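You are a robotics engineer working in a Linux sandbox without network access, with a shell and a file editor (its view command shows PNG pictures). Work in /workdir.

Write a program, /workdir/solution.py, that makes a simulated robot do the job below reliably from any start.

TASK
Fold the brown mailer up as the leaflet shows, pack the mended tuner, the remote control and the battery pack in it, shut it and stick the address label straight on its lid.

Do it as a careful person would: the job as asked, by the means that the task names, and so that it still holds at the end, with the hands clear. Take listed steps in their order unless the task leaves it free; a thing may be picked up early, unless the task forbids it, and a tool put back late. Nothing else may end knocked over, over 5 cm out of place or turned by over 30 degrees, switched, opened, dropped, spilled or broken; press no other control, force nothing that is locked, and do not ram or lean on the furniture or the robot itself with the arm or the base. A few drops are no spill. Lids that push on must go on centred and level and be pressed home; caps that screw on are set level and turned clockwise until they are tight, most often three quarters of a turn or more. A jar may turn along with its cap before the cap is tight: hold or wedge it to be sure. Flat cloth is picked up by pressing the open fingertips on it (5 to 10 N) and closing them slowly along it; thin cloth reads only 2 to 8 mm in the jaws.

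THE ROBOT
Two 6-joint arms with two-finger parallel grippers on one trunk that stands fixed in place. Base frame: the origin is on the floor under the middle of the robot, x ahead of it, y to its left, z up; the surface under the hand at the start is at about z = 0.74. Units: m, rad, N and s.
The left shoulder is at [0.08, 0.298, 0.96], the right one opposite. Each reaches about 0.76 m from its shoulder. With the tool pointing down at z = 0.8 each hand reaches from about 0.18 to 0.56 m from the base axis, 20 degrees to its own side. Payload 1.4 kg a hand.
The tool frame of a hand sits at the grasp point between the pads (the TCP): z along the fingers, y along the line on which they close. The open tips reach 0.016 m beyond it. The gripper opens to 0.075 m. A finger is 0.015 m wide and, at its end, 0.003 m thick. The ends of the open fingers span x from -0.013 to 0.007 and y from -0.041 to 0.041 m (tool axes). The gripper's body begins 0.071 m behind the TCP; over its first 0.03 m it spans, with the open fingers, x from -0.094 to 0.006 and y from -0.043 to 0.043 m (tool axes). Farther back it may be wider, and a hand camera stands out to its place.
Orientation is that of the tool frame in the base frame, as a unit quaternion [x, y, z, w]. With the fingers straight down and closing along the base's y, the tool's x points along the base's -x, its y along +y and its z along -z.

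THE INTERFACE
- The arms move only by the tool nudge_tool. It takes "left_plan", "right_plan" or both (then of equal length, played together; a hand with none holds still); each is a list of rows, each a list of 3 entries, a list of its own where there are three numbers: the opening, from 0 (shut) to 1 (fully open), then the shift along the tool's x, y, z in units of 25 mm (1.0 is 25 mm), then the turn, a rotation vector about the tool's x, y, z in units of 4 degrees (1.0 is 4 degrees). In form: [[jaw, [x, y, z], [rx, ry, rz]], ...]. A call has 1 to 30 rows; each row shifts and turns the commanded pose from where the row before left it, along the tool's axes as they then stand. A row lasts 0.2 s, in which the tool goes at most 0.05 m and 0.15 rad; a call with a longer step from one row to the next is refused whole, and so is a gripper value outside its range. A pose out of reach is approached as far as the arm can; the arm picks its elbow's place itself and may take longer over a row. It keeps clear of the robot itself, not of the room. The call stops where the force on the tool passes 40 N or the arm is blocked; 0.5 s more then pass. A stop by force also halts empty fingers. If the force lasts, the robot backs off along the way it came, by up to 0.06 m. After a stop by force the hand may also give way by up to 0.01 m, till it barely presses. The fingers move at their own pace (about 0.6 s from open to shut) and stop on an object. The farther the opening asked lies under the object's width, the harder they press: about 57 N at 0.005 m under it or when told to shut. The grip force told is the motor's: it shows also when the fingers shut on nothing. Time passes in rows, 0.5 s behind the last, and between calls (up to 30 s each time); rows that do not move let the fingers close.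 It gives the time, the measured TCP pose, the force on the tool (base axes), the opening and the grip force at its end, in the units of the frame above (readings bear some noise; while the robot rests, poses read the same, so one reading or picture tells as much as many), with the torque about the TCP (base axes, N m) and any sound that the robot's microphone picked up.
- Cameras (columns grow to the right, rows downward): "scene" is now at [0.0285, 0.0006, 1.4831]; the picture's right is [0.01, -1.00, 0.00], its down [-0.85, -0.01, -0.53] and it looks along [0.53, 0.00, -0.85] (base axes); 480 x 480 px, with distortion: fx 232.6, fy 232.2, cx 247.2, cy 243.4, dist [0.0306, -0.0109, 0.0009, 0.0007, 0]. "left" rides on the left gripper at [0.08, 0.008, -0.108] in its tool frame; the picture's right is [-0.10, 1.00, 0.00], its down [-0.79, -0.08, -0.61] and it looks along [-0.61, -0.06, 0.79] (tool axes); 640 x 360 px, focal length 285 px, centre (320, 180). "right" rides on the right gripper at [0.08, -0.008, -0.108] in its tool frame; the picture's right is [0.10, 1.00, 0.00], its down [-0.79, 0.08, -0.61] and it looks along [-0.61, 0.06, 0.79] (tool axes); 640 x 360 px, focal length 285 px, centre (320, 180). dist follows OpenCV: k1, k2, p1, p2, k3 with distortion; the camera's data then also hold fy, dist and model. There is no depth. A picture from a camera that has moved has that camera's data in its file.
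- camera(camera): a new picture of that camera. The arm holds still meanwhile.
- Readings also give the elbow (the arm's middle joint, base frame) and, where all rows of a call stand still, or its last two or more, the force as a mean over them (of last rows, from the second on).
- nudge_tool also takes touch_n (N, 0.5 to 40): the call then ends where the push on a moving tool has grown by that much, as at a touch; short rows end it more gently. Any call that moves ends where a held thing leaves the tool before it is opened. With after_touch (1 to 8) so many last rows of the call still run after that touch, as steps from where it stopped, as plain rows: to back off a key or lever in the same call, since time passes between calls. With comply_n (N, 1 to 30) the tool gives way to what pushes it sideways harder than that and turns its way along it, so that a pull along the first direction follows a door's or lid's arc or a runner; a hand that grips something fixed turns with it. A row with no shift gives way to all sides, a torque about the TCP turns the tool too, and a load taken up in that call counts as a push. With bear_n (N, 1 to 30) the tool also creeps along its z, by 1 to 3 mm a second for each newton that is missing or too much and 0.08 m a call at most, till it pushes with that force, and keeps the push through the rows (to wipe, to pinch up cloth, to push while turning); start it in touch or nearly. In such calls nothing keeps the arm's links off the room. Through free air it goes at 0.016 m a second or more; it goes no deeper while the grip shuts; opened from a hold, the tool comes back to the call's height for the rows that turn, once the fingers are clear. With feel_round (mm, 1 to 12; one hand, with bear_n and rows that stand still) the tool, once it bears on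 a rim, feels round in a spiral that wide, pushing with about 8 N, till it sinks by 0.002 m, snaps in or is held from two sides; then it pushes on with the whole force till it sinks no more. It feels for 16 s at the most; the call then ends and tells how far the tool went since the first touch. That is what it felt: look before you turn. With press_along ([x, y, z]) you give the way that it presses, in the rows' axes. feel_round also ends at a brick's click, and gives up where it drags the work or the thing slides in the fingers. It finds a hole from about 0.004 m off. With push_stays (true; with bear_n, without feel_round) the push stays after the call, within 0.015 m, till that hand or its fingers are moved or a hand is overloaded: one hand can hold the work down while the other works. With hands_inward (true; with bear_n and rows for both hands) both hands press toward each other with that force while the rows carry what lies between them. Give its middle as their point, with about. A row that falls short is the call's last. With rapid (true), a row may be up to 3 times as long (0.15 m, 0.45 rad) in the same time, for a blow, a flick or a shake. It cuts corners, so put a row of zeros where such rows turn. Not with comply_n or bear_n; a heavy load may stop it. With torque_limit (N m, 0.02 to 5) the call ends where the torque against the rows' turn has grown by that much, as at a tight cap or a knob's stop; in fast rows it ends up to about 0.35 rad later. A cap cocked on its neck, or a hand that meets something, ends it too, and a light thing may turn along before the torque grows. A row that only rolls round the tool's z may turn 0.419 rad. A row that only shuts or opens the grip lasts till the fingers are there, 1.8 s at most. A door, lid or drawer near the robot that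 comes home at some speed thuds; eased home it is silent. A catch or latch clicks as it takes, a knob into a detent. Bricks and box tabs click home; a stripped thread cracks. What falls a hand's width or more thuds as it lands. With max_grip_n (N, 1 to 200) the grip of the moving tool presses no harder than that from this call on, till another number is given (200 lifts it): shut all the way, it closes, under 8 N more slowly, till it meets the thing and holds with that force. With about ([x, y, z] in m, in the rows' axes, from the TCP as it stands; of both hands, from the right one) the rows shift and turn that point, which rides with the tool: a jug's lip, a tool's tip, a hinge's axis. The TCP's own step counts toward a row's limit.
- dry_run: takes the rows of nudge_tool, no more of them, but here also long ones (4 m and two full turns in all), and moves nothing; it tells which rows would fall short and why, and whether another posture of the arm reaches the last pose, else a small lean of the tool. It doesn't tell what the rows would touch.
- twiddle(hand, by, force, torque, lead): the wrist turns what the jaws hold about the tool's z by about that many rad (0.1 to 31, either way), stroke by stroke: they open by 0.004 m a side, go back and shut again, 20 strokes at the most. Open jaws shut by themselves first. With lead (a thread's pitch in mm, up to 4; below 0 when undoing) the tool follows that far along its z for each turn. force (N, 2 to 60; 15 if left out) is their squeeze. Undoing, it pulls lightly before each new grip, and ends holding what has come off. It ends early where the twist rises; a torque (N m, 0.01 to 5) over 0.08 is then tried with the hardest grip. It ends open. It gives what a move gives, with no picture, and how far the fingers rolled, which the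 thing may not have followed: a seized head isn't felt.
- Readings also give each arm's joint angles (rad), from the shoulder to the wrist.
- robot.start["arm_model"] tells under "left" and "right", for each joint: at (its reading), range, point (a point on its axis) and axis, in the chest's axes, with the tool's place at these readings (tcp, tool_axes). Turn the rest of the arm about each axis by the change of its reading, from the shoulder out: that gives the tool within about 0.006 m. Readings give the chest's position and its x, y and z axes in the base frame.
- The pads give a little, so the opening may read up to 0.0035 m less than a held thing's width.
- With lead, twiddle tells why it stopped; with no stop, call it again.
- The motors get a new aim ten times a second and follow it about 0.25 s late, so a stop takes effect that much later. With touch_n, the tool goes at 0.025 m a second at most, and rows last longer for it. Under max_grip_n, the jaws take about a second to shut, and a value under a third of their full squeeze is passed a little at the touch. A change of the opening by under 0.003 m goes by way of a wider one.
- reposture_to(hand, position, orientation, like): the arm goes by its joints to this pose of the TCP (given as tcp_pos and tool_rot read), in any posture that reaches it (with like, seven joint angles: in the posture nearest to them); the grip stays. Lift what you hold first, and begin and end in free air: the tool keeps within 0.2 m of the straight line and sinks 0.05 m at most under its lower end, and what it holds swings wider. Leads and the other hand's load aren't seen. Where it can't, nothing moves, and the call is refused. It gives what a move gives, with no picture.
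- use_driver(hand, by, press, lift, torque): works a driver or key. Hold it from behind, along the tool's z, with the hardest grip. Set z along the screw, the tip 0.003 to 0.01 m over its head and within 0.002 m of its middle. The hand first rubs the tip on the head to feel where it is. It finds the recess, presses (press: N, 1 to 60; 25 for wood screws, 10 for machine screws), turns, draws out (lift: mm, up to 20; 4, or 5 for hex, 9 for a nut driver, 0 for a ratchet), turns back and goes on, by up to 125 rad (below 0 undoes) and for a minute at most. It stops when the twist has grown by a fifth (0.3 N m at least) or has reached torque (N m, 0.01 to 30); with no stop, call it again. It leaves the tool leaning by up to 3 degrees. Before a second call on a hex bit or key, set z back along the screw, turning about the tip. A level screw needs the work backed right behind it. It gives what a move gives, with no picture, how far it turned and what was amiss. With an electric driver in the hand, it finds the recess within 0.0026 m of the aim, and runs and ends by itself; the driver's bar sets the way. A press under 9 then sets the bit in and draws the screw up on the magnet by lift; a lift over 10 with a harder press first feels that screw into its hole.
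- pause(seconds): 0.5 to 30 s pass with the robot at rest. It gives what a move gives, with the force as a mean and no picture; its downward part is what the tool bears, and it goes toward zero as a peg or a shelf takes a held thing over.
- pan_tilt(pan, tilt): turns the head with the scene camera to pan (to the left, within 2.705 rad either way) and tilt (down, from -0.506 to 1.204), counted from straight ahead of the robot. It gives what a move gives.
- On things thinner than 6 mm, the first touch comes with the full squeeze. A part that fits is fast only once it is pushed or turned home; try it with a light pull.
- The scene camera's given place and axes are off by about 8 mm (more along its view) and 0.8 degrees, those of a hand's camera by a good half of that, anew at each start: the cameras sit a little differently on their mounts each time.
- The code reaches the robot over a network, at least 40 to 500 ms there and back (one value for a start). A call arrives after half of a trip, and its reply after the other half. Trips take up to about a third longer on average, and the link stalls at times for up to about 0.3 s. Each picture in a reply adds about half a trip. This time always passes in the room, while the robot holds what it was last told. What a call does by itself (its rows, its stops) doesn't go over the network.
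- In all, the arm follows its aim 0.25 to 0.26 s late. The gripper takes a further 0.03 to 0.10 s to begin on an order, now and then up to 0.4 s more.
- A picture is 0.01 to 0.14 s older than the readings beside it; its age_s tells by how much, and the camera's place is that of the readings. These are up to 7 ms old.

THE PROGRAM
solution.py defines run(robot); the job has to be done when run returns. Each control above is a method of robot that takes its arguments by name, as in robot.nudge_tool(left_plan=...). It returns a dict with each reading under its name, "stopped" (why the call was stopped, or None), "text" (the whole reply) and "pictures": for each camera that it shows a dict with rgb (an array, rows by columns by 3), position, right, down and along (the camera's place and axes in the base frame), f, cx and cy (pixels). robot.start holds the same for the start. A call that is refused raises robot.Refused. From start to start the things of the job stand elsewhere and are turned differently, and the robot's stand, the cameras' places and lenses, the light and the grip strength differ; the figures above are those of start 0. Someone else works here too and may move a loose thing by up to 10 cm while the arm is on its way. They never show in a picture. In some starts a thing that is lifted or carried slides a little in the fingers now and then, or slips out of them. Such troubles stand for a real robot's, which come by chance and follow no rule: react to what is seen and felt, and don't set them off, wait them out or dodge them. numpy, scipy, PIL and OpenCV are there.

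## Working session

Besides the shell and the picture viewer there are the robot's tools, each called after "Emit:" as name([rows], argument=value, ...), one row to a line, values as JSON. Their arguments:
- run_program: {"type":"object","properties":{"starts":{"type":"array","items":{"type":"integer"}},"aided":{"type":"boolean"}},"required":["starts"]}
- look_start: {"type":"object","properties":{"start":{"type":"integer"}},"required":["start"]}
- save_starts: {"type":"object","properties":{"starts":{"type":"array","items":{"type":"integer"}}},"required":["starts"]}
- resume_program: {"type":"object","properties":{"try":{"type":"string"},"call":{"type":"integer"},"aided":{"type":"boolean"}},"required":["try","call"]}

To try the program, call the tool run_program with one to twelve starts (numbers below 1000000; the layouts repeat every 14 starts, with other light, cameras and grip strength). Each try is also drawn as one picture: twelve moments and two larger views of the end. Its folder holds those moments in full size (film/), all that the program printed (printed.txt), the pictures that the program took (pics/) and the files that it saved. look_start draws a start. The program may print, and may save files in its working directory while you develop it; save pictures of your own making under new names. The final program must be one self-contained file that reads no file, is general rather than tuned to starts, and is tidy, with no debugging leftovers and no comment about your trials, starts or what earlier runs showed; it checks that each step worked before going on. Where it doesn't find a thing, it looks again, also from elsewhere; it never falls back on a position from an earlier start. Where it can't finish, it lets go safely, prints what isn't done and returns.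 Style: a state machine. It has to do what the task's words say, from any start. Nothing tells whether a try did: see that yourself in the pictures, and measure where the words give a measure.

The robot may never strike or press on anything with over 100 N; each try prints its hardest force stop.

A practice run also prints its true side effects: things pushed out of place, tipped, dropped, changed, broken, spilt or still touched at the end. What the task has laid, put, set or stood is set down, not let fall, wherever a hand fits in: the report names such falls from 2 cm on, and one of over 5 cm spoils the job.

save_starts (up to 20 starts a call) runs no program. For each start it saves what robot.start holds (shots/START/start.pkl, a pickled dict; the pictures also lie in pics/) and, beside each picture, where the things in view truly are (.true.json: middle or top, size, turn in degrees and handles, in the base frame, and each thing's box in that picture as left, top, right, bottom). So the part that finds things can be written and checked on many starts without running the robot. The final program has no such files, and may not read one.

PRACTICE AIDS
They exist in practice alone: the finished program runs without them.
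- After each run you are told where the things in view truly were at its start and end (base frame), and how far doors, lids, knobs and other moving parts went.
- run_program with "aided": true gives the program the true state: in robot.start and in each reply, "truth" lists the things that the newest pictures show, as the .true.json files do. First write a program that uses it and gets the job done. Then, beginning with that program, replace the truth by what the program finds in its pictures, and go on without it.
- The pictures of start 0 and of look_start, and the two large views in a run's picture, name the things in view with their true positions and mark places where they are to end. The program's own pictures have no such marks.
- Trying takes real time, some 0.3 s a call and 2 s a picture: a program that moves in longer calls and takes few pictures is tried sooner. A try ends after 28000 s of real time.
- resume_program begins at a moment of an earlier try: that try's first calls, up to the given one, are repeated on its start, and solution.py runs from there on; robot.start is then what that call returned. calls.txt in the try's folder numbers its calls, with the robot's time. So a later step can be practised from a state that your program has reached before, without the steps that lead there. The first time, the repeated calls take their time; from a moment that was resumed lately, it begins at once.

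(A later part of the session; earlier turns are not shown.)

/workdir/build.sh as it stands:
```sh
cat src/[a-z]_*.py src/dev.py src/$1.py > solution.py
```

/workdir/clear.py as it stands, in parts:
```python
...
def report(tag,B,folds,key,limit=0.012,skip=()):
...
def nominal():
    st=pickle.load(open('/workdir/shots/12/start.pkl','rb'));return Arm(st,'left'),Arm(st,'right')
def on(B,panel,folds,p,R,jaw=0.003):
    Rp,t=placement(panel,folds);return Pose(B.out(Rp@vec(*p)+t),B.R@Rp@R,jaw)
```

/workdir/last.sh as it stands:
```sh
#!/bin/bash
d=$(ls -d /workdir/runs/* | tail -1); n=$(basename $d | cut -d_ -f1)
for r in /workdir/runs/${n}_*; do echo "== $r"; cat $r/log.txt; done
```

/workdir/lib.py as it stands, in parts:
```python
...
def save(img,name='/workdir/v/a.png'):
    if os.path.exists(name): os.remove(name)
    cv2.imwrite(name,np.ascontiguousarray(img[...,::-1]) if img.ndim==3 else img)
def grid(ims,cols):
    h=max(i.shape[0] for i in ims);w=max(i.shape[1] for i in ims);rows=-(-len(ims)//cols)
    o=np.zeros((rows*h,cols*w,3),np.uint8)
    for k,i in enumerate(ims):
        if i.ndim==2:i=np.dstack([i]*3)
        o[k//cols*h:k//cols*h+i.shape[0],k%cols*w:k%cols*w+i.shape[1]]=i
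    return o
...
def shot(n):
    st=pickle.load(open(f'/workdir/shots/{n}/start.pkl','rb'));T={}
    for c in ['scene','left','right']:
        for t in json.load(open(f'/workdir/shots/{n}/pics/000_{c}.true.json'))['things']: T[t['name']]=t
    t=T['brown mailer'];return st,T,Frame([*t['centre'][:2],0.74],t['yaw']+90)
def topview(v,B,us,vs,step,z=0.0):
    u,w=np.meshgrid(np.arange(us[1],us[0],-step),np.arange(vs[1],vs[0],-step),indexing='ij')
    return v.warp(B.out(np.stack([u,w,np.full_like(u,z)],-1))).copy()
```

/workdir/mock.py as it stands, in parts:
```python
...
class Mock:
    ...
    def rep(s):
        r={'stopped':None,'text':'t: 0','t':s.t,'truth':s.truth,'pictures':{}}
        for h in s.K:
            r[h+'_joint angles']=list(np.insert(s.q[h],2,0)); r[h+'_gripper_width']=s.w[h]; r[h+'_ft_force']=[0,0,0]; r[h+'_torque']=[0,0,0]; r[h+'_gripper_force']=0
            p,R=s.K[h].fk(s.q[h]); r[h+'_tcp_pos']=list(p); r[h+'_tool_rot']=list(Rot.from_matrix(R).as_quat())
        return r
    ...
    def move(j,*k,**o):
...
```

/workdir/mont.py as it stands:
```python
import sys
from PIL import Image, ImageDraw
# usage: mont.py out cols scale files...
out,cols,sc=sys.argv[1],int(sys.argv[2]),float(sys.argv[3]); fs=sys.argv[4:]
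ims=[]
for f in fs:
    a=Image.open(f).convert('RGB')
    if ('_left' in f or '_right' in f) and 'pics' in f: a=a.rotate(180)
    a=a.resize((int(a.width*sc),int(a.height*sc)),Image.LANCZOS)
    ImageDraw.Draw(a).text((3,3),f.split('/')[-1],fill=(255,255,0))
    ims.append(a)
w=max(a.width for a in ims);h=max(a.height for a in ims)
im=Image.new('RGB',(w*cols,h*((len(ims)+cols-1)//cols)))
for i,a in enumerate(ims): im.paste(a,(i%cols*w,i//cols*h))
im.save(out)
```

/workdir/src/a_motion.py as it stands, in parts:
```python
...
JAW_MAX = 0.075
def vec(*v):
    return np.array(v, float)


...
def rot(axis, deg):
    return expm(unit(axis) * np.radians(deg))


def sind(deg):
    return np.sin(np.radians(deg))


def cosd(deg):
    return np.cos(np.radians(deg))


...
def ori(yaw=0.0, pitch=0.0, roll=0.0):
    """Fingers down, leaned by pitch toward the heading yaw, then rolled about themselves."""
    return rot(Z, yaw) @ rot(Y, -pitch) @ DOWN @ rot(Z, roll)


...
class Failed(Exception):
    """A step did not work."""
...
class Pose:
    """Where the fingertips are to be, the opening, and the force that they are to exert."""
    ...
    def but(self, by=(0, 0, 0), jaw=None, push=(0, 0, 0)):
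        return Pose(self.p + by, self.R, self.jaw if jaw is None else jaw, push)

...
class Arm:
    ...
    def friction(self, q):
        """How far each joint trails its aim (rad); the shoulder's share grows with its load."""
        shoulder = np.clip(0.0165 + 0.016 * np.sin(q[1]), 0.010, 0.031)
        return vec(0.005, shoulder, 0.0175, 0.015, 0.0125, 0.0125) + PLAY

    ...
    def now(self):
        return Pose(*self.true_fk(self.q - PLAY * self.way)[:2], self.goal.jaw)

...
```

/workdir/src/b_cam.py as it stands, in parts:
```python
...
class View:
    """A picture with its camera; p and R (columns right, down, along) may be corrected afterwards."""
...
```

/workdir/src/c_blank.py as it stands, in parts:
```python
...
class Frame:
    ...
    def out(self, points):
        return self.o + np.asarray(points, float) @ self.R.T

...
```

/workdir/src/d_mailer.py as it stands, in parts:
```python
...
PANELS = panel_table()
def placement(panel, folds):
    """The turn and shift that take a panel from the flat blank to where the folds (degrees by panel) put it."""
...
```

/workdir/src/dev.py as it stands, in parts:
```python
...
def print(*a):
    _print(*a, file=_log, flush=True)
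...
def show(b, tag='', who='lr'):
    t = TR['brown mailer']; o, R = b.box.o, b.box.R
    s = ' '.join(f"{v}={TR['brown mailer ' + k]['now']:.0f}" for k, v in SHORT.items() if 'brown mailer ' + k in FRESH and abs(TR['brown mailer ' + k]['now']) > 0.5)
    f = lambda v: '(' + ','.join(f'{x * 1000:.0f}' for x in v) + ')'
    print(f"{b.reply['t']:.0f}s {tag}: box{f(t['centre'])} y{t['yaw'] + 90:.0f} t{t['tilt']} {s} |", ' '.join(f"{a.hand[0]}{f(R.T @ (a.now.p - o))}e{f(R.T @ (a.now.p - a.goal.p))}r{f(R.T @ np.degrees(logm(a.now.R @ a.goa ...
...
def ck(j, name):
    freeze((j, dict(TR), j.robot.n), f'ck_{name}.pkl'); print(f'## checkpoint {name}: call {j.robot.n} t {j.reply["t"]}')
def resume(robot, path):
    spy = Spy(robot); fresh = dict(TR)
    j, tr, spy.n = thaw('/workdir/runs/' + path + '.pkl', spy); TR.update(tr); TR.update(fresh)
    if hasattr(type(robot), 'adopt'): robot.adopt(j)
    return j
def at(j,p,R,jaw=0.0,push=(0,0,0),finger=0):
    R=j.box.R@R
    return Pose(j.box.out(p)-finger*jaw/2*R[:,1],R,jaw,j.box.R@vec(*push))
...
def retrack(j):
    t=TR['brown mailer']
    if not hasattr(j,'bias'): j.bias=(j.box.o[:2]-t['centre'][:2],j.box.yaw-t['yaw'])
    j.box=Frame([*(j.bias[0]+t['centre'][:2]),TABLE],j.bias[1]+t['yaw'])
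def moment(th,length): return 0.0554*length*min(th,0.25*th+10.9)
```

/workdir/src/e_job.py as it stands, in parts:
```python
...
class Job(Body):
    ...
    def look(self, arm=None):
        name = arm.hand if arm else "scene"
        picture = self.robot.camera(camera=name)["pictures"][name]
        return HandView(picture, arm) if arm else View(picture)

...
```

```bash
cd /workdir
cat > src/exp16.py <<'E'
def run(robot):
    j=resume(robot,'024_start12/ck_std');retrack(j)
    L,R=j.left,j.right
    def ear(th,r=0.0605,F=0,T=0,down=0,dz=0):
        return at(j,(-0.092,-0.1005-r*cosd(th),r*sind(th)+dz),rot(X,8)@ori(0,0),0.075,(0,F*cosd(th)+T*sind(th),-F*sind(th)+T*cosd(th)-down),-1)
    hold=at(j,(-0.085,0.055,0.003),ori(-90,15,-60))
    j.move({L:hold.but(0.03*Z),R:ear(0,0.065,dz=0.03)},{L:hold.but(0.012*Z),R:ear(0,0.065,dz=0.008)},speed=0.2)
    j.move({L:hold},{L:hold.but(push=-12*Z)},speed=0.025)
    for k in range(4):
        j.move({R:ear(0,0.065)},speed=0.02)
        j.move({R:ear(0,F=1)},{R:ear(0,F=1,down=7)},{R:ear(0,F=2)},{R:ear(0,F=2,down=7)},{R:ear(0,F=3,down=0)},{R:ear(0,F=3,down=7)},{R:ear(0,F=5,down=7)},{R:ear(0,F=5)},speed=0.04);show(j,'in')
        for th in (12,24,36):
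            j.move({R:ear(th,F=5.5,T=moment(th,0.068)/0.06)},speed=0.03);show(j,f'arc{th}','r')
            ok=np.linalg.norm(R.now.p-R.goal.p)<0.012
            if not ok: break
        j.move({R:ear(th,T=1.0)},{R:ear(th-5,0.075)},speed=0.08)
        if ok: break
        j.move({R:ear(0,0.065,dz=0.008)})
    j.move({L:hold},{L:hold.but(0.02*Z)},speed=0.08);retrack(j);show(j,'free','')
    def edge(th,r=0.070,F=0,T=0,down=0,dz=0):
        return at(j,(-0.064-r*cosd(th),-0.122,r*sind(th)+dz+0.003),rot(Y,-12)@ori(90,10+th/5),0.06,(F*cosd(th)+T*sind(th),0,-F*sind(th)+T*cosd(th)-down),1)
    hold=at(j,(0.015,0.065,0.003),ori(-80,28))
    j.move({L:hold.but(0.03*Z),R:R.goal.but(0.02*Z)},{R:edge(0,0.078,dz=0.04)},{L:hold.but(0.012*Z),R:edge(0,0.078,dz=0.008)},speed=0.2)
    j.move({L:hold,R:edge(0,0.078)},speed=0.025)
    j.move({L:hold.but(push=-15*Z)},{R:edge(0,F=1)},{R:edge(0,F=1,down=5)},{R:edge(0,F=3)},speed=0.04);show(j,'in')
    for th in (10,20,30,45):
        j.move({R:edge(th,F=4-th/25,T=moment(th,0.2)/0.07)},speed=0.04);show(j,f'arc{th}','r')
    j.move({R:edge(th)},{R:edge(25,0.085)},speed=0.08);show(j,'free','');ck(j,'B')
E
bash build.sh exp16 && python3 mock.py 12
```

```text
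time 49 calls 19
41s in <- rbody:20; rbody:20
```

Emit:
resume_program(try="024_start12", call=33, aided=true)

```text
start 12: the program ran to its end; ended at 128 s after 27 calls; force stops 0; side effects: parcel is still touched; picture: runs/031_start12/film.png
truly, at the start (base frame, m): brown mailer middle [0.362, -0.005, 0.741], turned -93.0 degrees; mended tuner middle [0.496, 0.295, 0.749], turned -1.0 degrees; brown mailer inside top [0.366, -0.006, 0.743], turned -93.0 degrees; remote control middle [0.332, 0.303, 0.748], turned -89.0 degrees; battery pack middle [0.663, 0.245, 0.748], turned -66.0 degrees; address label middle [0.358, -0.433, 0.815], turned -68.0 degrees; brown mailer left inner wall middle [0.374, 0.213, 0.741], turned to 0.0 degrees (shut 90.0, open 0.0); brown mailer left wall top middle [0.372, 0.174, 0.741], turned to 0.0 degrees (shut 90.0, open 0.0); brown mailer right outer wall middle [0.354, -0.145, 0.741], turned to 0.0 degrees (shut 90.0, open 0.0); brown mailer right front ear middle [0.256, -0.129, 0.741], turned to -0.0 degrees (shut 90.0, open 0.0); brown mailer left outer wall middle [0.37, 0.134, 0.741], turned to 0.0 degrees (shut 90.0, open 0.0); brown mailer right wall top middle [0.352, -0.185, 0.741], turned to 0.0 degrees (shut 90.0, open 0.0); brown mailer front wall middle [0.262, 0.0, 0.741], turned to 0.0 degrees (shut 90.0, open 0.0); brown mailer left front ear middle [0.27, 0.129, 0.741], turned to -0.0 degrees (shut 90.0, open 0.0); brown mailer right inner wall middle [0.35, -0.224, 0.741], turned to 0.0 degrees (shut 90.0, open 0.0); brown mailer right back ear middle [0.454, -0.14, 0.741], turned to 0.0 degrees (shut 90.0, open 0.0)
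truly, at the end (base frame, m): brown mailer middle [0.399, -0.003, 0.741], turned -91.0 degrees; mended tuner middle [0.496, 0.295, 0.749], turned -1.0 degrees; brown mailer inside top [0.403, -0.003, 0.743], turned -91.0 degrees; remote control middle [0.332, 0.303, 0.748], turned -89.0 degrees; battery pack middle [0.663, 0.245, 0.748], turned -66.0 degrees; brown mailer right front ear middle [0.298, -0.13, 0.751], turned to 19.5 degrees (shut 90.0, open 0.0); brown mailer left outer wall middle [0.4, 0.137, 0.741], turned to 0.0 degrees (shut 90.0, open 0.0); brown mailer left back ear middle [0.499, 0.125, 0.742], turned to 0.0 degrees (shut 90.0, open 0.0); brown mailer left wall top middle [0.4, 0.177, 0.742], turned to 0.2 degrees (shut 90.0, open 0.0); brown mailer back wall middle [0.499, -0.004, 0.741], turned to 0.0 degrees (shut 90.0, open 0.0); brown mailer left front ear middle [0.301, 0.126, 0.742], turned to 0.0 degrees (shut 90.0, open 0.0); brown mailer front wall middle [0.298, -0.002, 0.742], turned to 0.3 degrees (shut 90.0, open 0.0); brown mailer right outer wall middle [0.397, -0.143, 0.742], turned to 0.0 degrees (shut 90.0, open 0.0); brown mailer left inner wall middle [0.401, 0.216, 0.742], turned to -0.0 degrees (shut 90.0, open 0.0); brown mailer right inner wall middle [0.397, -0.222, 0.742], turned to -0.0 degrees (shut 90.0, open 0.0); brown mailer left lid wing middle [0.6, 0.114, 0.742], turned to 0.0 degrees (shut 90.0, open 0.0)
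truly, parts that move: brown mailer left inner wall turns from 90 (shut) to 0 (open) degrees: 0 at the start, 0 to 0 on the way, -0 at the end; brown mailer left wall top turns from 90 (shut) to 0 (open) degrees: 0 at the start, 0 to 0.2 on the way, 0.2 at the end; brown mailer right outer wall turns from 90 (shut) to 0 (open) degrees: 0 at the start, 0 to 0 on the way, 0 at the end; brown mailer right front ear turns from 90 (shut) to 0 (open) degrees: -0 at the start, -0 to 45.8 on the way, 19.5 at the end; brown mailer left outer wall turns from 90 (shut) to 0 (open) degrees: 0 at the start, 0 to 0 on the way, 0 at the end; brown mailer right wall top turns from 90 (shut) to 0 (open) degrees: 0 at the start, 0 to 0.1 on the way, 0.1 at the end; brown mailer front wall turns from 90 (shut) to 0 (open) degrees: 0 at the start, 0 to 7.1 on the way, 0.3 at the end; brown mailer left front ear turns from 90 (shut) to 0 (open) degrees: -0 at the start, -0 to -0 on the way, 0 at the end
```

```bash
cd /workdir && bash last.sh
```

```text
== /workdir/runs/031_start12
82s in: box(396,-3,742) y-2 t0  | l(-86,56,3)e(-1,1,0)r(0,-0,0)F(-1,2,19) r(-93,-121,7)e(-1,3,2)r(1,1,-0)F(-2,-6,-2)
83s arc12: box(396,-2,742) y-2 t0 rfe=9 | r(-93,-120,17)e(-1,3,-1)r(1,0,-0)F(0,-5,-2)
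85s arc24: box(396,-2,742) y-2 t0 rfe=21 | r(-93,-117,29)e(-1,2,-1)r(1,0,-0)F(1,-6,-3)
86s arc36: box(396,-2,742) y-2 t0 rfe=10 | r(-86,-97,43)e(6,15,2)r(3,-1,-0)F(0,0,-2)
99s in: box(396,-2,742) y-2 t0 rfe=10 | l(-86,56,3)e(-1,1,0)r(0,-0,0)F(1,1,20) r(-88,-119,7)e(4,5,2)r(1,-1,-0)F(-1,-5,-2)
100s arc12: box(396,-2,742) y-2 t0 rfe=22 | r(-88,-115,20)e(4,7,2)r(2,-0,-0)F(-0,-4,-2)
102s arc24: box(396,-2,742) y-2 t0 rfe=34 | r(-88,-110,32)e(4,8,2)r(2,-0,-0)F(0,-3,-2)
103s arc36: box(396,-2,742) y-2 t0 rfe=46 | r(-88,-102,41)e(4,10,0)r(2,-1,-0)F(-2,-2,-3)
107s free: box(396,-2,742) y-2 t0 rfe=19 | 
121s in: box(396,-2,741) y-2 t0 rfe=16 | l(12,66,4)e(-3,1,1)r(0,1,0)F(-2,-1,22) r(-100,-121,11)e(4,1,2)r(-0,-1,-0)F(-3,2,-3)
122s arc10: box(397,-3,741) y-1 t0 F=7 rfe=29 | r(-97,-122,22)e(6,0,1)r(-0,-1,-0)F(-1,3,-3)
124s arc20: box(399,-3,741) y-1 t0 rfe=20 | r(-84,-116,41)e(16,6,8)r(1,-4,-0)F(1,3,-1)
125s arc30: box(399,-3,741) y-1 t0 rfe=20 | r(-74,-116,53)e(21,6,8)r(1,-5,-0)F(1,2,-2)
126s arc45: box(399,-3,741) y-1 t0 rfe=20 | r(-54,-109,74)e(30,13,16)r(2,-6,-0)F(-1,1,-2)
128s free: box(399,-3,741) y-1 t0 rfe=20 | 
## checkpoint B: call 60 t 128.0
```

```bash
cd /workdir && cat > src/exp18.py <<'E'
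def run(robot):
    j=resume(robot,'031_start12/ck_B');retrack(j)
    L,R=j.left,j.right
    def edge(th,r=0.070,F=0,T=0,down=0,dz=0):
        return at(j,(-0.064-r*cosd(th),-0.119,r*sind(th)*0.9+dz+0.001),rot(Y,-17)@ori(90,10+th/5),0.075,(F*cosd(th)+T*sind(th),0,-F*sind(th)+T*cosd(th)-down),1)
    j.move({R:edge(20,0.085)},{R:edge(0,0.08,dz=0.008)})
    j.move({R:edge(0,0.08)},speed=0.025)
    j.move({R:edge(0,F=1)},{R:edge(0,F=1,down=5)},{R:edge(0,F=3)},{R:edge(0,F=3,down=5)},{R:edge(0,F=5)},speed=0.04);show(j,'in');j.look(R)
    for th in (8,16,24,32,45,60):
        j.move({R:edge(th,F=5.5-th/20,T=moment(th,0.2)/0.07)},speed=0.04);show(j,f'arc{th}','r')
        if th in (16,45): j.look(R)
    j.move({R:edge(th)},{R:edge(25,0.085)},speed=0.08);show(j,'free','');ck(j,'B')
E
bash build.sh exp18 && python3 mock.py 12
```

```text
time 19 calls 10
8s in <- rbody:16
```

Emit:
resume_program(try="031_start12", call=60, aided=true)

```text
start 12: the program ran to its end; ended at 145 s after 13 calls; force stops 0; side effects: parcel is still touched; picture: runs/032_start12/film.png
truly, at the start (base frame, m): brown mailer middle [0.362, -0.005, 0.741], turned -93.0 degrees; mended tuner middle [0.496, 0.295, 0.749], turned -1.0 degrees; brown mailer inside top [0.366, -0.006, 0.743], turned -93.0 degrees; remote control middle [0.332, 0.303, 0.748], turned -89.0 degrees; battery pack middle [0.663, 0.245, 0.748], turned -66.0 degrees; address label middle [0.358, -0.433, 0.815], turned -68.0 degrees; brown mailer left inner wall middle [0.374, 0.213, 0.741], turned to 0.0 degrees (shut 90.0, open 0.0); brown mailer left wall top middle [0.372, 0.174, 0.741], turned to 0.0 degrees (shut 90.0, open 0.0); brown mailer right outer wall middle [0.354, -0.145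, 0.741], turned to 0.0 degrees (shut 90.0, open 0.0); brown mailer right front ear middle [0.256, -0.129, 0.741], turned to -0.0 degrees (shut 90.0, open 0.0); brown mailer left outer wall middle [0.37, 0.134, 0.741], turned to 0.0 degrees (shut 90.0, open 0.0); brown mailer right wall top middle [0.352, -0.185, 0.741], turned to 0.0 degrees (shut 90.0, open 0.0); brown mailer front wall middle [0.262, 0.0, 0.741], turned to 0.0 degrees (shut 90.0, open 0.0); brown mailer left front ear middle [0.27, 0.129, 0.741], turned to -0.0 degrees (shut 90.0, open 0.0); brown mailer right inner wall middle [0.35, -0.224, 0.741], turned to 0.0 degrees (shut 90.0, open 0.0); brown mailer right back ear middle [0.454, -0.14, 0.741], turned to 0.0 degrees (shut 90.0, open 0.0)
truly, at the end (base frame, m): brown mailer middle [0.404, -0.004, 0.741], turned -88.0 degrees; mended tuner middle [0.496, 0.295, 0.749], turned -1.0 degrees; brown mailer inside top [0.408, -0.004, 0.743], turned -88.0 degrees; remote control middle [0.332, 0.303, 0.748], turned -89.0 degrees; battery pack middle [0.663, 0.245, 0.748], turned -66.0 degrees; address label middle [0.358, -0.433, 0.815], turned -68.0 degrees; brown mailer right front ear middle [0.309, -0.135, 0.751], turned to 19.6 degrees (shut 90.0, open 0.0); brown mailer left outer wall middle [0.399, 0.135, 0.741], turned to 0.0 degrees (shut 90.0, open 0.0); brown mailer left back ear middle [0.498, 0.128, 0.742], turned to 0.1 degrees (shut 90.0, open 0.0); brown mailer left wall top middle [0.398, 0.175, 0.742], turned to 0.2 degrees (shut 90.0, open 0.0); brown mailer back wall middle [0.504, -0.001, 0.741], turned to 0.0 degrees (shut 90.0, open 0.0); brown mailer left front ear middle [0.3, 0.121, 0.742], turned to 0.0 degrees (shut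 90.0, open 0.0); brown mailer front wall middle [0.304, -0.008, 0.742], turned to 0.3 degrees (shut 90.0, open 0.0); brown mailer right outer wall middle [0.409, -0.144, 0.742], turned to 0.1 degrees (shut 90.0, open 0.0); brown mailer left inner wall middle [0.396, 0.215, 0.742], turned to -0.0 degrees (shut 90.0, open 0.0); brown mailer right wall top middle [0.41, -0.184, 0.742], turned to 0.1 degrees (shut 90.0, open 0.0)
truly, parts that move: brown mailer left inner wall turns from 90 (shut) to 0 (open) degrees: 0 at the start, 0 to 0 on the way, -0 at the end; brown mailer left wall top turns from 90 (shut) to 0 (open) degrees: 0 at the start, 0 to 0.2 on the way, 0.2 at the end; brown mailer right outer wall turns from 90 (shut) to 0 (open) degrees: 0 at the start, 0 to 0.1 on the way, 0.1 at the end; brown mailer right front ear turns from 90 (shut) to 0 (open) degrees: -0 at the start, -0 to 45.8 on the way, 19.6 at the end; brown mailer left outer wall turns from 90 (shut) to 0 (open) degrees: 0 at the start, 0 to 0 on the way, 0 at the end; brown mailer right wall top turns from 90 (shut) to 0 (open) degrees: 0 at the start, 0 to 0.1 on the way, 0.1 at the end; brown mailer front wall turns from 90 (shut) to 0 (open) degrees: 0 at the start, 0 to 11.7 on the way, 0.3 at the end; brown mailer left front ear turns from 90 (shut) to 0 (open) degrees: -0 at the start, -0 to -0 on the way, 0 at the end
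```

```bash
cd /workdir && bash last.sh; python3 mont.py v/a.png 2 0.8 runs/032*/pics/*right.png
```

```text
== /workdir/runs/032_start12
135s in: box(400,-3,741) y0 t0 rfe=19 | l(12,67,4)e(-2,2,1)r(0,0,0)F(-2,-0,20) r(-92,-120,16)e(7,-1,4)r(-0,-1,-0)F(-3,-0,-3)
136s arc8: box(401,-4,741) y1 t0 F=6 rfe=25 | r(-88,-121,25)e(10,-2,4)r(-1,-2,-0)F(-0,2,-4)
138s arc16: box(403,-4,742) y2 t0 F=12 rfe=33 | r(-83,-123,33)e(12,-4,4)r(-1,-3,-1)F(-1,2,-5)
139s arc24: box(404,-4,741) y2 t0 rfe=20 | r(-71,-117,49)e(21,2,12)r(0,-5,-1)F(-1,1,-2)
140s arc32: box(404,-4,741) y2 t0 rfe=20 | r(-56,-108,65)e(32,11,20)r(2,-7,-1)F(0,2,-2)
142s arc45: box(404,-4,741) y2 t0 rfe=20 | r(-46,-110,76)e(32,9,19)r(2,-7,-1)F(-1,1,-3)
143s arc60: box(404,-4,741) y2 t0 rfe=20 | r(-30,-110,86)e(33,9,19)r(2,-7,-1)F(-2,1,-2)
145s free: box(404,-4,741) y2 t0 rfe=20 | 
## checkpoint B: call 73 t 145.2
```

View /workdir/v/a.png

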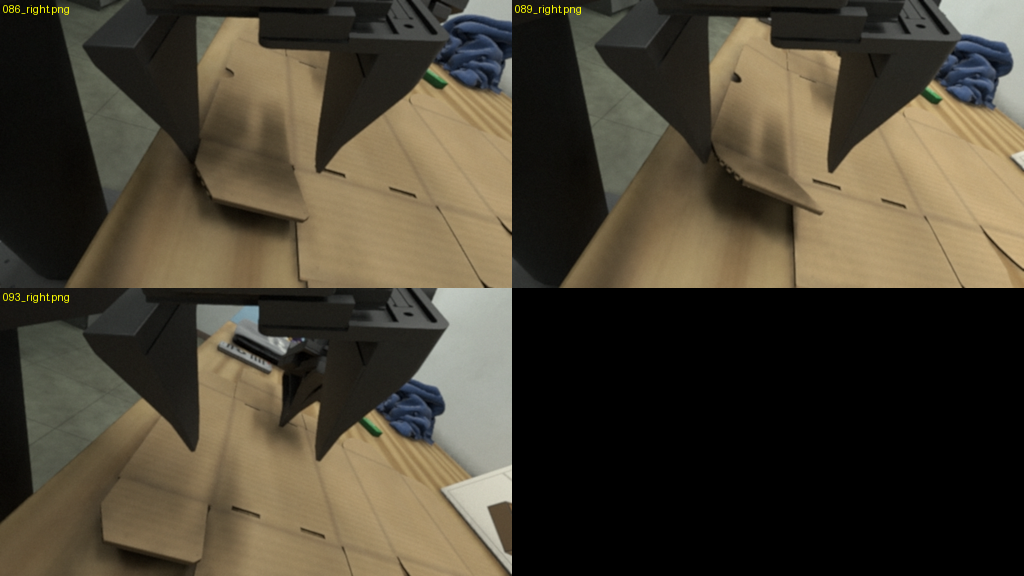

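```bash
cd /workdir && cat > /tmp/t.py <<'E'
import sys;sys.path.insert(0,'/workdir')
from lib import *
ims=[]
for n in range(14):
    st,T,B=shot(n);v=View(st['pictures']['scene']);step=0.0036
    im=topview(v,Frame([0,0,.74],0),(0.05,1.0),(-0.6,0.6),step)
    px=lambda p:np.c_[(0.6-p[:,1])/step,(1.0-p[:,0])/step].astype(np.int32)
    for F,c in ((Frame([0.40,0,.74],0),(255,0,0)),(B,(0,255,255))):
        for k,P in PANELS.items():
            if c[0]==0 or k in('tuck','front') or k[0] in('inner','wing'): cv2.polylines(im,[px(F.out(P[3]))],True,c,1)
    for k in ('mended tuner','remote control','battery pack','address label'):
        if k in T: cv2.circle(im,tuple(int(a) for a in px(np.array([T[k]['centre']]))[0]),4,(255,255,0),-1)
    cv2.putText(im,str(n),(4,18),0,0.6,(255,255,0),2);ims.append(im)
save(grid(ims,4))
E
python3 /tmp/t.py
```

```text
(no output)
```

View /workdir/v/a.png

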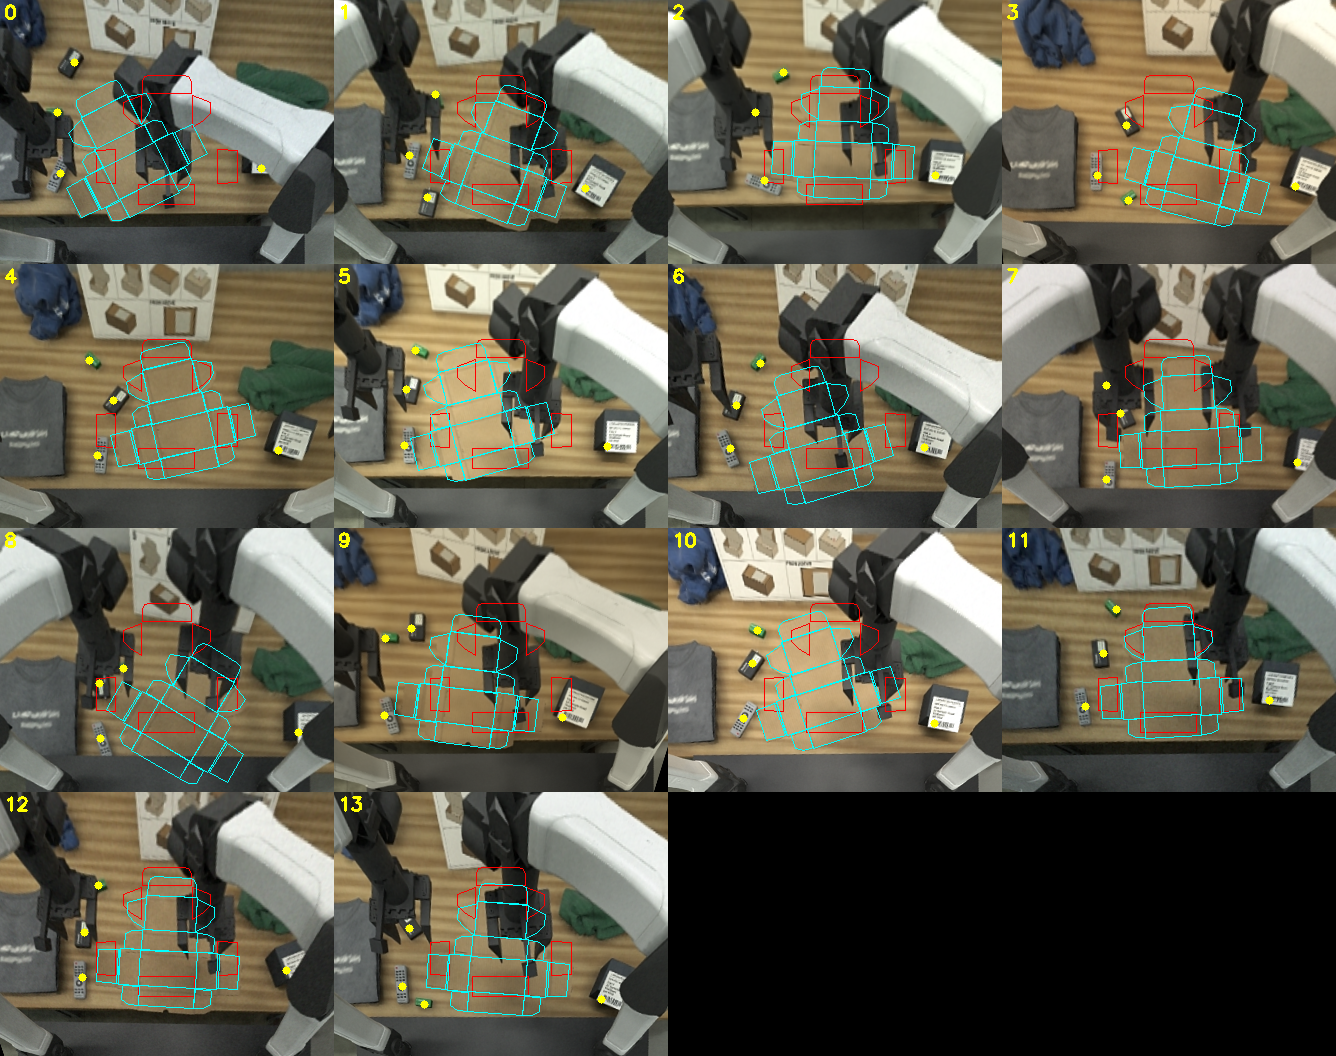

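```bash
cd /workdir
cat > /tmp/t.py <<'E'
import sys;sys.path.insert(0,'/workdir')
from clear import *
L,R=nominal()
for x,y in ((0.34,-0.02),(0.34,0.06)):
    B=Frame([x,y,.74],0);print(x,y)
    for th,lid,ph,al in ((0,0,35,-25),(15,5,30,-22),(30,8,25,-18),(50,8,20,-10),(70,10,15,5),(90,10,12,18),(110,12,10,25),(135,14,5,28)):
        f={'back':th,'lid':lid,('wing',1):ph}
        report(f'{th}',B,f,{L:on(B,('wing',1),f,(0.19,0.122,0.0015),ori(-90-al,90,-90)),R:Pose(B.out([-0.02,0.06,0.005]),ori(55,65,-90),0)},skip=['wing+','floor'])
E
python3 /tmp/t.py
```

```text
0.34 -0.02
0 | l q[  7  53 103 -22  47  39] plate/table:21 | r q[ 61  54 146 -82  96 -87] MISS6 plate/floor:2 plate/front:2 f+/front:8 plate/table:3 wrist@188,823
15 | l q[  6  50 116 -50  42  38] cam/table:22 | r q[ 61  54 146 -82  96 -87] MISS6 plate/floor:2 plate/front:2 f+/front:8 plate/table:3 wrist@188,823
30 | l q[  5  51 123 -72  35  36] cam/inner+:10 cam/table:11 | r q[ 61  54 146 -82  96 -87] MISS6 plate/floor:2 plate/front:2 f+/front:8 plate/table:3 wrist@188,823
50 | l q[  4  47 129 -82  26  26] cam/table:14 | r q[ 61  54 146 -82  96 -87] MISS6 plate/floor:2 plate/front:2 f+/front:8 plate/table:3 wrist@188,823
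70 | l q[  5  32 136 -56  20 -11] | r q[ 61  54 146 -82  96 -87] MISS6 plate/floor:2 plate/front:2 f+/front:8 plate/table:3 wrist@188,823
90 | l q[  9  16 147 -38  28 -42] | r q[ 61  54 146 -82  96 -87] MISS6 plate/floor:2 plate/front:2 f+/front:8 plate/table:3 wrist@188,823
110 | l q[ 15  15 166 -66  40 -53] | r q[ 61  54 146 -82  96 -87] MISS6 plate/floor:2 plate/front:2 f+/front:8 plate/table:3 wrist@188,823
135 | l q[ 13  35 169 -82  30 -85] MISS28 wrist@192,872 | r q[ 61  54 146 -82  96 -87] MISS6 cam/lid:1 cam/wing-:1 plate/floor:2 plate/front:2 plate/lid:2 wrist/tuck:7 f+/front:8 fore/tuck:10 cam/back:11 plate/table:3 wrist@188,823
0.34 0.06
0 | l q[ -4  53 102 -11  40  27] plate/table:21 | r q[ 68  57 130 -72 102 -85] plate/front:1 plate/floor:2 f+/front:6 plate/table:-2 motor/table:21 wrist@188,823
15 | l q[ -6  49 115 -39  32  28] cam/table:22 | r q[ 68  57 130 -72 102 -85] plate/front:1 plate/floor:2 f+/front:6 plate/table:-2 motor/table:21 wrist@188,823
30 | l q[ -7  50 123 -64  23  29] cam/inner+:10 cam/table:11 | r q[ 68  57 130 -72 102 -85] plate/front:1 plate/floor:2 f+/front:6 plate/table:-2 motor/table:21 wrist@188,823
50 | l q[ -9  47 128 -78  13  22] cam/inner+:12 cam/table:13 | r q[ 68  57 130 -72 102 -85] plate/front:1 plate/floor:2 f+/front:6 plate/table:-2 motor/table:21 wrist@188,823
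70 | l q[ -9  28 128 -10   9 -47] | r q[ 68  57 130 -72 102 -85] plate/front:1 plate/floor:2 f+/front:6 plate/table:-2 motor/table:21 wrist@188,823
90 | l q[ -8  15 139   2  17 -75] | r q[ 68  57 130 -72 102 -85] plate/front:1 plate/floor:2 f+/front:6 plate/table:-2 motor/table:21 wrist@188,823
110 | l q[ -7   7 163 -31  21 -80] | r q[ 68  57 130 -72 102 -85] plate/front:1 plate/floor:2 f+/front:6 plate/table:-2 motor/table:21 wrist@188,823
135 JUMP | l q[ -15   50  169  -82    8 -107] MISS20 cam/table:12 wrist@192,872 | r q[ 68  57 130 -72 102 -85] cam/lid:1 cam/wing-:1 plate/front:1 plate/floor:2 f+/front:6 plate/lid:7 cam/back:10 plate/table:-2 motor/table:21 wrist@188,823
```

```bash
cd /workdir && cat > /tmp/t.py <<'E'
import sys;sys.path.insert(0,'/workdir')
from clear import *
L,R=nominal()
for x,y,ths in ((0.34,-0.06,(95,)),(0.34,0.08,(95,)),(0.42,0.0,(60,70,80,95,115,135)),(0.46,0,(60,70,80,95,115,135))):
    B=Frame([x,y,.74],0);print(x,y)
    for ph,al in ((0,30),(10,30)):
      for th in ths:
        f={'back':th,'lid':max(0,(th-85)*0.28),('wing',1):ph}
        report(f'{th} {ph} {al}',B,f,{L:on(B,('wing',1),f,(0.185,0.122,0.0015),ori(-90-al,90,-90))},skip=['wing+','floor'])
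E
python3 /tmp/t.py
```

```text
0.34 -0.06
95 0 30 | l q[ 18  16 127   2  37 -59]
95 10 30 | l q[ 20  12 138 -17  44 -43]
0.34 0.08
95 0 30 | l q[  -7   21  118   45   30 -104]
95 10 30 | l q[ -7  12 131  23  29 -84]
0.42 0.0
60 0 30 | l q[  4  74  29  82  27 -67] MISS15
70 0 30 | l q[  5  67  39  82  29 -78] MISS3
80 0 30 | l q[  5  51  68  62  30 -80]
95 0 30 | l q[  6  31 104  28  31 -78]
115 0 30 | l q[  8  17 140 -21  35 -78]
135 0 30 | l q[ 11  37 161 -82  39 -83] MISS3
60 10 30 | l q[  5  74  27  82  31 -60]
70 10 30 | l q[  5  53  64  57  32 -60]
80 10 30 | l q[  6  39  88  37  33 -60]
95 10 30 | l q[  7  24 118   4  35 -59]
115 10 30 | l q[  9  20 150 -48  39 -61]
135 10 30 | l q[ 10  37 161 -82  39 -77] MISS18
0.46 0
60 0 30 JUMP | l q[  4  77  24  73  26 -58] MISS26
70 0 30 | l q[  4  75  24  81  28 -71] MISS11
80 0 30 | l q[  5  64  43  74  30 -80]
95 0 30 | l q[  6  38  90  34  31 -79]
115 0 30 | l q[  7  23 130 -16  34 -79]
135 0 30 | l q[  9  39 153 -77  38 -82]
60 10 30 JUMP | l q[  4  75  24  73  31 -51] MISS13
70 10 30 | l q[  5  67  36  71  32 -61]
80 10 30 | l q[  5  49  71  45  32 -61]
95 10 30 | l q[  6  31 106   9  35 -60]
115 10 30 | l q[  8  25 140 -42  38 -62]
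135 10 30 | l q[  9  41 153 -82  39 -75] MISS12
```

```bash
cd /workdir && cat >> src/e_job.py <<'E'

    # -- poses and small skills

    def at(self, p, R, jaw=0.0, push=(0, 0, 0), finger=0):
        """A pose given in the mailer's axes; with finger 1 or -1, p is the place of that fingertip."""
        R = self.box.R @ R
        return Pose(self.box.out(p) - finger * jaw / 2 * R[:, 1], R, jaw, self.box.R @ vec(*push))

    def on(self, panel, folds, p, R, jaw=0.0, push=(0, 0, 0), finger=0):
        """A pose given on the flat blank, carried along with a panel."""
        turn, shift = placement(panel, folds)
        return self.at(turn @ vec(*p) + shift, turn @ R, jaw, turn @ vec(*push), finger)

    def hold_down(self, arm, pose, force):
        self.move({arm: pose.but(0.012 * Z)}, speed=0.15)
        self.move({arm: pose}, speed=0.025)
        self.move({arm: pose.but(push=-force * Z)})

    def let_up(self, arm, height=0.03):
        self.move({arm: arm.goal.but()}, {arm: arm.goal.but(height * Z)})

    def pry(self, arm, hinge, outward, reach, length, R, angle):
        """Lifts the edge of a panel that lies on the table with the face of one finger, till its crease keeps a bend."""
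        finger = np.sign(R[:, 1] @ outward)

        def edge(deg=0.0, along=0.0, down=0.0, beyond=0.0, above=0.0):
            ray, normal = cosd(deg) * outward + sind(deg) * Z, cosd(deg) * Z - sind(deg) * outward
            push = crease_moment(deg, length) / reach * normal - along * ray - down * Z
            return self.at(hinge + (reach + beyond) * ray + (above + 0.006 * abs(R[2, 0])) * Z, R, JAW_MAX, push, finger)

        def slipped():
            return (arm.goal.p - arm.now.p) @ self.box.R @ outward > 0.013

        self.move({arm: edge(beyond=0.005, above=0.03)}, speed=0.2)
        for most in (6, angle, angle, 6, angle, angle):
            self.move({arm: edge(beyond=0.005, above=0.008)})
            self.move({arm: edge(beyond=0.005)}, speed=0.02)
            self.move(*[{arm: edge(0, along, down)} for along, down in ((1, 0), (1, 7), (2, 0), (2, 7), (4, 5), (4.5, 0))], speed=0.04)
            show(self, 'in', arm.hand[0])
            for deg in np.linspace(0, most, 2 + most // 12)[1:]:
                self.move({arm: edge(deg, 5.0)}, speed=0.03)
                show(self, f'arc{deg:.0f}', arm.hand[0])
                if slipped():
                    break
            else:
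                deg = 0.5 * most
                self.move({arm: edge(deg, 3.0)}, {arm: edge(deg, beyond=0.004).but()}, speed=0.04)
                if most == angle:
                    return self.move({arm: edge(deg, beyond=0.012).but()}, {arm: edge(deg, beyond=0.012, above=0.04).but()})
            self.move({arm: edge(deg, beyond=0.01).but()})
            show(self, 'free', '')
        raise Failed("a panel's edge could not be lifted from the table")
E
cat >> src/d_mailer.py <<'E'


def crease_moment(deg, length):
    """The moment (N m) with which a crease of some length resists its first folding."""
    return 0.0554 * length * min(deg, 0.25 * deg + 10.9)
E
cat > src/exp19.py <<'E'
def wing(j,A,th,lid,ph,al,jaw=0.0,push=(0,0,0),out=0.0):
    s=A.side
    return j.on(('wing',s),{'back':th,'lid':lid,('wing',s):ph},(0.187+out*sind(al),s*(0.122+out*cosd(al)),0.0015),ori(-s*(90+al),90,-s*90),jaw,push)
def run(robot):
    j=resume(robot,'014_start12/ck_cal');retrack(j)
    L,R=j.left,j.right
    hold=j.at((0.19,-0.02,0.004),ori(45,35))
    j.move({R:hold.but(0.05*Z),L:j.at((0.2,0.14,0.06),ori(0,15),0.075)},speed=0.2)
    j.hold_down(R,hold,12)
    j.pry(L,vec(0.208,0.092,0),Y,0.065,0.114,rot(X,-10)@ori(0,12),35)
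    show(j,'pried');j.let_up(R);retrack(j)
    hold=j.at((-0.01,0.04,0.004),ori(55,30))
    Rs=placement(('wing',1),{('wing',1):35})[0]@ori(-65,90,-90);f=-np.sign(Rs[2,1])
    j.move({R:hold.but(0.03*Z),L:j.at((0.18,0.18,0.05),Rs,0.04,finger=f)},speed=0.2)
    j.hold_down(R,hold,14);ck(j,'pried')
    j.move({L:j.at((0.185,0.17,0.007),Rs,0.04,finger=f)},speed=0.08)
    j.move({L:j.at((0.19,0.122,0.007),Rs,0.04,finger=f)},speed=0.05);show(j,'under');j.look(L)
    j.move({L:wing(j,L,0,0,35,-25,0.01)},{L:wing(j,L,0,0,35,-25)},speed=0.03,rest=6,max_grip_n=12);show(j,f'pinch {L.width}')
    for th,ph,al in ((15,32,-22),(30,28,-15),(50,22,-5),(70,12,12),(85,5,25),(97,0,30)):
        j.move({L:wing(j,L,th,min(10,th/3),ph,al,push=(0,sind(ph)*-0,crease_moment(th,0.2)/0.12))},speed=0.06);show(j,f'carry{th}')
    j.look();ck(j,'up')
E
bash build.sh exp19 && python3 mock.py 12
```

```text
time 71 calls 33
19s in <- miss left 0.0028 [0.3004 1.34   0.42   1.1474 1.4789 0.33; miss left 0.0021 [0.3092 1.3983 0.42   1.0952 1.481  0.33
20s arc6 <- miss left 0.0023 [0.3098 1.3851 0.42   1.1061 1.4812 0.33
24s free <- miss left 0.0022 [0.3023 1.3911 0.42   1.1051 1.4792 0.33
32s in <- miss left 0.0021 [0.3092 1.3983 0.42   1.0952 1.481  0.33
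34s arc12 <- miss left 0.0026 [0.3115 1.3729 0.42   1.1153 1.4817 0.34
35s arc23 <- miss left 0.0035 [0.3184 1.3489 0.42   1.1306 1.4835 0.34
37s arc35 <- miss left 0.0046 [0.3294 1.3271 0.42   1.1406 1.4864 0.36
41s pried <- miss left 0.004 [0.3077 1.3581 0.42   1.1293 1.4807 0.337; miss left 0.0045 [0.2942 1.2759 0.42   1.1961 1.4775 0.32
```

```bash
cd /workdir && sed -i 's/ori(0,12),35/ori(0,18),35/' src/exp19.py && bash build.sh exp19 && python3 mock.py 12
```

```text
time 72 calls 33
```

Emit:
resume_program(try="014_start12", call=29, aided=true)

```text
start 12: the program ran to its end; ended at 134 s after 41 calls; force stops 0; side effects: parcel is still touched; parcel left dust is still touched; parcel flap is still touched; picture: runs/033_start12/film.png
truly, at the start (base frame, m): brown mailer middle [0.362, -0.005, 0.741], turned -93.0 degrees; mended tuner middle [0.496, 0.295, 0.749], turned -1.0 degrees; brown mailer inside top [0.366, -0.006, 0.743], turned -93.0 degrees; remote control middle [0.332, 0.303, 0.748], turned -89.0 degrees; battery pack middle [0.663, 0.245, 0.748], turned -66.0 degrees; address label middle [0.358, -0.433, 0.815], turned -68.0 degrees; brown mailer left inner wall middle [0.374, 0.213, 0.741], turned to 0.0 degrees (shut 90.0, open 0.0); brown mailer left wall top middle [0.372, 0.174, 0.741], turned to 0.0 degrees (shut 90.0, open 0.0); brown mailer right outer wall middle [0.354, -0.145, 0.741], turned to 0.0 degrees (shut 90.0, open 0.0); brown mailer right front ear middle [0.256, -0.129, 0.741], turned to -0.0 degrees (shut 90.0, open 0.0); brown mailer left outer wall middle [0.37, 0.134, 0.741], turned to 0.0 degrees (shut 90.0, open 0.0); brown mailer right wall top middle [0.352, -0.185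, 0.741], turned to 0.0 degrees (shut 90.0, open 0.0); brown mailer front wall middle [0.262, 0.0, 0.741], turned to 0.0 degrees (shut 90.0, open 0.0); brown mailer left front ear middle [0.27, 0.129, 0.741], turned to -0.0 degrees (shut 90.0, open 0.0); brown mailer right inner wall middle [0.35, -0.224, 0.741], turned to 0.0 degrees (shut 90.0, open 0.0); brown mailer right back ear middle [0.454, -0.14, 0.741], turned to 0.0 degrees (shut 90.0, open 0.0)
truly, at the end (base frame, m): brown mailer middle [0.363, -0.006, 0.741], turned -94.0 degrees; mended tuner middle [0.496, 0.295, 0.749], turned -1.0 degrees; brown mailer inside top [0.366, -0.006, 0.743], turned -94.0 degrees; remote control middle [0.332, 0.303, 0.748], turned -89.0 degrees; battery pack middle [0.663, 0.245, 0.748], turned -66.0 degrees; address label middle [0.358, -0.433, 0.815], turned -68.0 degrees; brown mailer left lid wing middle [0.411, 0.11, 0.875], turned to 12.4 degrees (shut 90.0, open 0.0); brown mailer back wall middle [0.423, -0.01, 0.778], turned to 94.6 degrees (shut 90.0, open 0.0); brown mailer front wall middle [0.262, 0.001, 0.742], turned to 0.0 degrees (shut 90.0, open 0.0); brown mailer left back ear middle [0.432, 0.118, 0.777], turned to 0.0 degrees (shut 90.0, open 0.0); brown mailer left outer wall middle [0.372, 0.134, 0.742], turned to 0.0 degrees (shut 90.0, open 0.0); brown mailer left wall top middle [0.375, 0.173, 0.742], turned to -0.0 degrees (shut 90.0, open 0.0); brown mailer left front ear middle [0.272, 0.129, 0.742], turned to 0.0 degrees (shut 90.0, open 0.0); brown mailer lid middle [0.409, -0.009, 0.876], turned to 5.9 degrees (shut 90.0, open 0.0); brown mailer left inner wall middle [0.378, 0.213, 0.742], turned to -0.0 degrees (shut 90.0, open 0.0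); brown mailer right outer wall middle [0.353, -0.146, 0.741], turned to 0.0 degrees (shut 90.0, open 0.0)
truly, parts that move: brown mailer left inner wall turns from 90 (shut) to 0 (open) degrees: 0 at the start, 0 to 0 on the way, -0 at the end; brown mailer left wall top turns from 90 (shut) to 0 (open) degrees: 0 at the start, 0 to 0 on the way, -0 at the end; brown mailer right outer wall turns from 90 (shut) to 0 (open) degrees: 0 at the start, 0 to 0 on the way, 0 at the end; brown mailer right front ear turns from 90 (shut) to 0 (open) degrees: -0 at the start, -0 to -0 on the way, 0 at the end; brown mailer left outer wall turns from 90 (shut) to 0 (open) degrees: 0 at the start, 0 to 0 on the way, 0 at the end; brown mailer right wall top turns from 90 (shut) to 0 (open) degrees: 0 at the start, 0 to 0 on the way, 0 at the end; brown mailer front wall turns from 90 (shut) to 0 (open) degrees: 0 at the start, 0 to 0 on the way, 0 at the end; brown mailer left front ear turns from 90 (shut) to 0 (open) degrees: -0 at the start, -0 to -0 on the way, 0 at the end
```

```bash
cd /workdir && bash last.sh
```

```text
== /workdir/runs/033_start12
75s in: box(362,-5,742) y-3 t0  | l(209,116,9)e(1,-4,1)r(-0,-0,-0)F(4,4,-2)
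76s arc6: box(362,-5,742) y-3 t0 lw=2 | l(209,116,11)e(1,-4,-4)r(-0,-0,-0)F(-1,5,-2)
79s free: box(362,-5,742) y-3 t0  | 
87s in: box(362,-5,742) y-3 t0  | l(209,116,9)e(1,-4,1)r(-0,-0,-0)F(1,5,-1)
88s arc12: box(362,-5,742) y-3 t0 lw=7 | l(210,116,18)e(2,-3,-4)r(-0,-0,-0)F(-0,6,-3)
90s arc23: box(362,-5,742) y-3 t0 lw=1 | l(201,75,38)e(-7,-39,4)r(-5,0,-3)F(3,-2,-1)
91s free: box(362,-5,742) y-3 t0 lw=1 | 
99s in: box(362,-5,742) y-3 t0 lw=2 | l(209,116,11)e(1,-4,2)r(-0,-0,-0)F(-2,5,-1)
100s arc12: box(362,-5,742) y-3 t0 lw=9 | l(209,116,18)e(1,-3,-3)r(-0,0,-0)F(0,4,-2)
102s arc23: box(362,-5,742) y-3 t0 lw=22 | l(209,112,33)e(1,-3,-1)r(-0,-0,-0)F(2,4,-1)
104s arc35: box(362,-5,742) y-3 t0 lw=30 | l(210,107,41)e(2,-1,-4)r(-0,0,-0)F(-8,8,1)
107s pried: box(362,-5,742) y-3 t0 lw=11 | l(209,127,76)e(1,-2,4)r(0,-0,-0)F(0,-0,-0) r(188,-21,3)e(-2,-1,-1)r(-1,0,-0)F(-2,0,18)
## checkpoint pried: call 59 t 116.5
120s under: box(363,-5,741) y-3 t0 lw=14 | l(191,123,20)e(1,12,-4)r(0,1,2)F(-6,4,4) r(-15,36,3)e(-5,-4,-1)r(-1,1,0)F(-2,0,22)
123s pinch 0.0031: box(362,-6,741) y-4 t0 lw=31 | l(190,120,21)e(3,4,3)r(-1,-1,0)F(-1,2,3) r(-15,35,4)e(-5,-5,-0)r(-1,1,0)F(-3,-0,22)
125s carry15: box(362,-6,741) y-4 t0 B=9 Lid=6 lw=33 | l(182,120,48)e(6,3,-4)r(1,1,2)F(6,-1,-4) r(-15,35,4)e(-5,-5,-0)r(-1,1,0)F(-2,-0,22)
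126s carry30: box(362,-6,741) y-4 t0 B=23 Lid=10 lw=32 | l(163,122,75)e(6,4,-6)r(0,2,3)F(5,-1,-5) r(-15,35,4)e(-5,-5,-0)r(-1,1,0)F(-2,-1,22)
128s carry50: box(362,-6,741) y-4 t0 B=43 Lid=11 lw=28 | l(130,124,100)e(3,5,-6)r(0,2,2)F(4,1,-4) r(-15,35,4)e(-5,-5,-0)r(-1,1,0)F(-2,-0,21)
130s carry70: box(362,-6,741) y-4 t0 B=67 Lid=9 lw=18 | l(92,133,113)e(0,11,-8)r(1,3,2)F(1,5,-4) r(-14,36,4)e(-4,-4,-0)r(-1,1,0)F(-2,0,22)
132s carry85: box(362,-6,741) y-4 t0 B=85 Lid=7 lw=11 | l(61,137,114)e(-2,15,-9)r(2,3,2)F(5,6,-2) r(-14,36,4)e(-4,-4,-0)r(-1,1,0)F(-2,0,21)
134s carry97: box(363,-6,741) y-4 t0 B=95 Lid=6 lw=12 | l(42,137,112)e(1,15,-10)r(2,3,3)F(5,6,-0) r(-14,36,4)e(-4,-4,-0)r(-1,1,0)F(-2,1,22)
## checkpoint up: call 70 t 134.2
```

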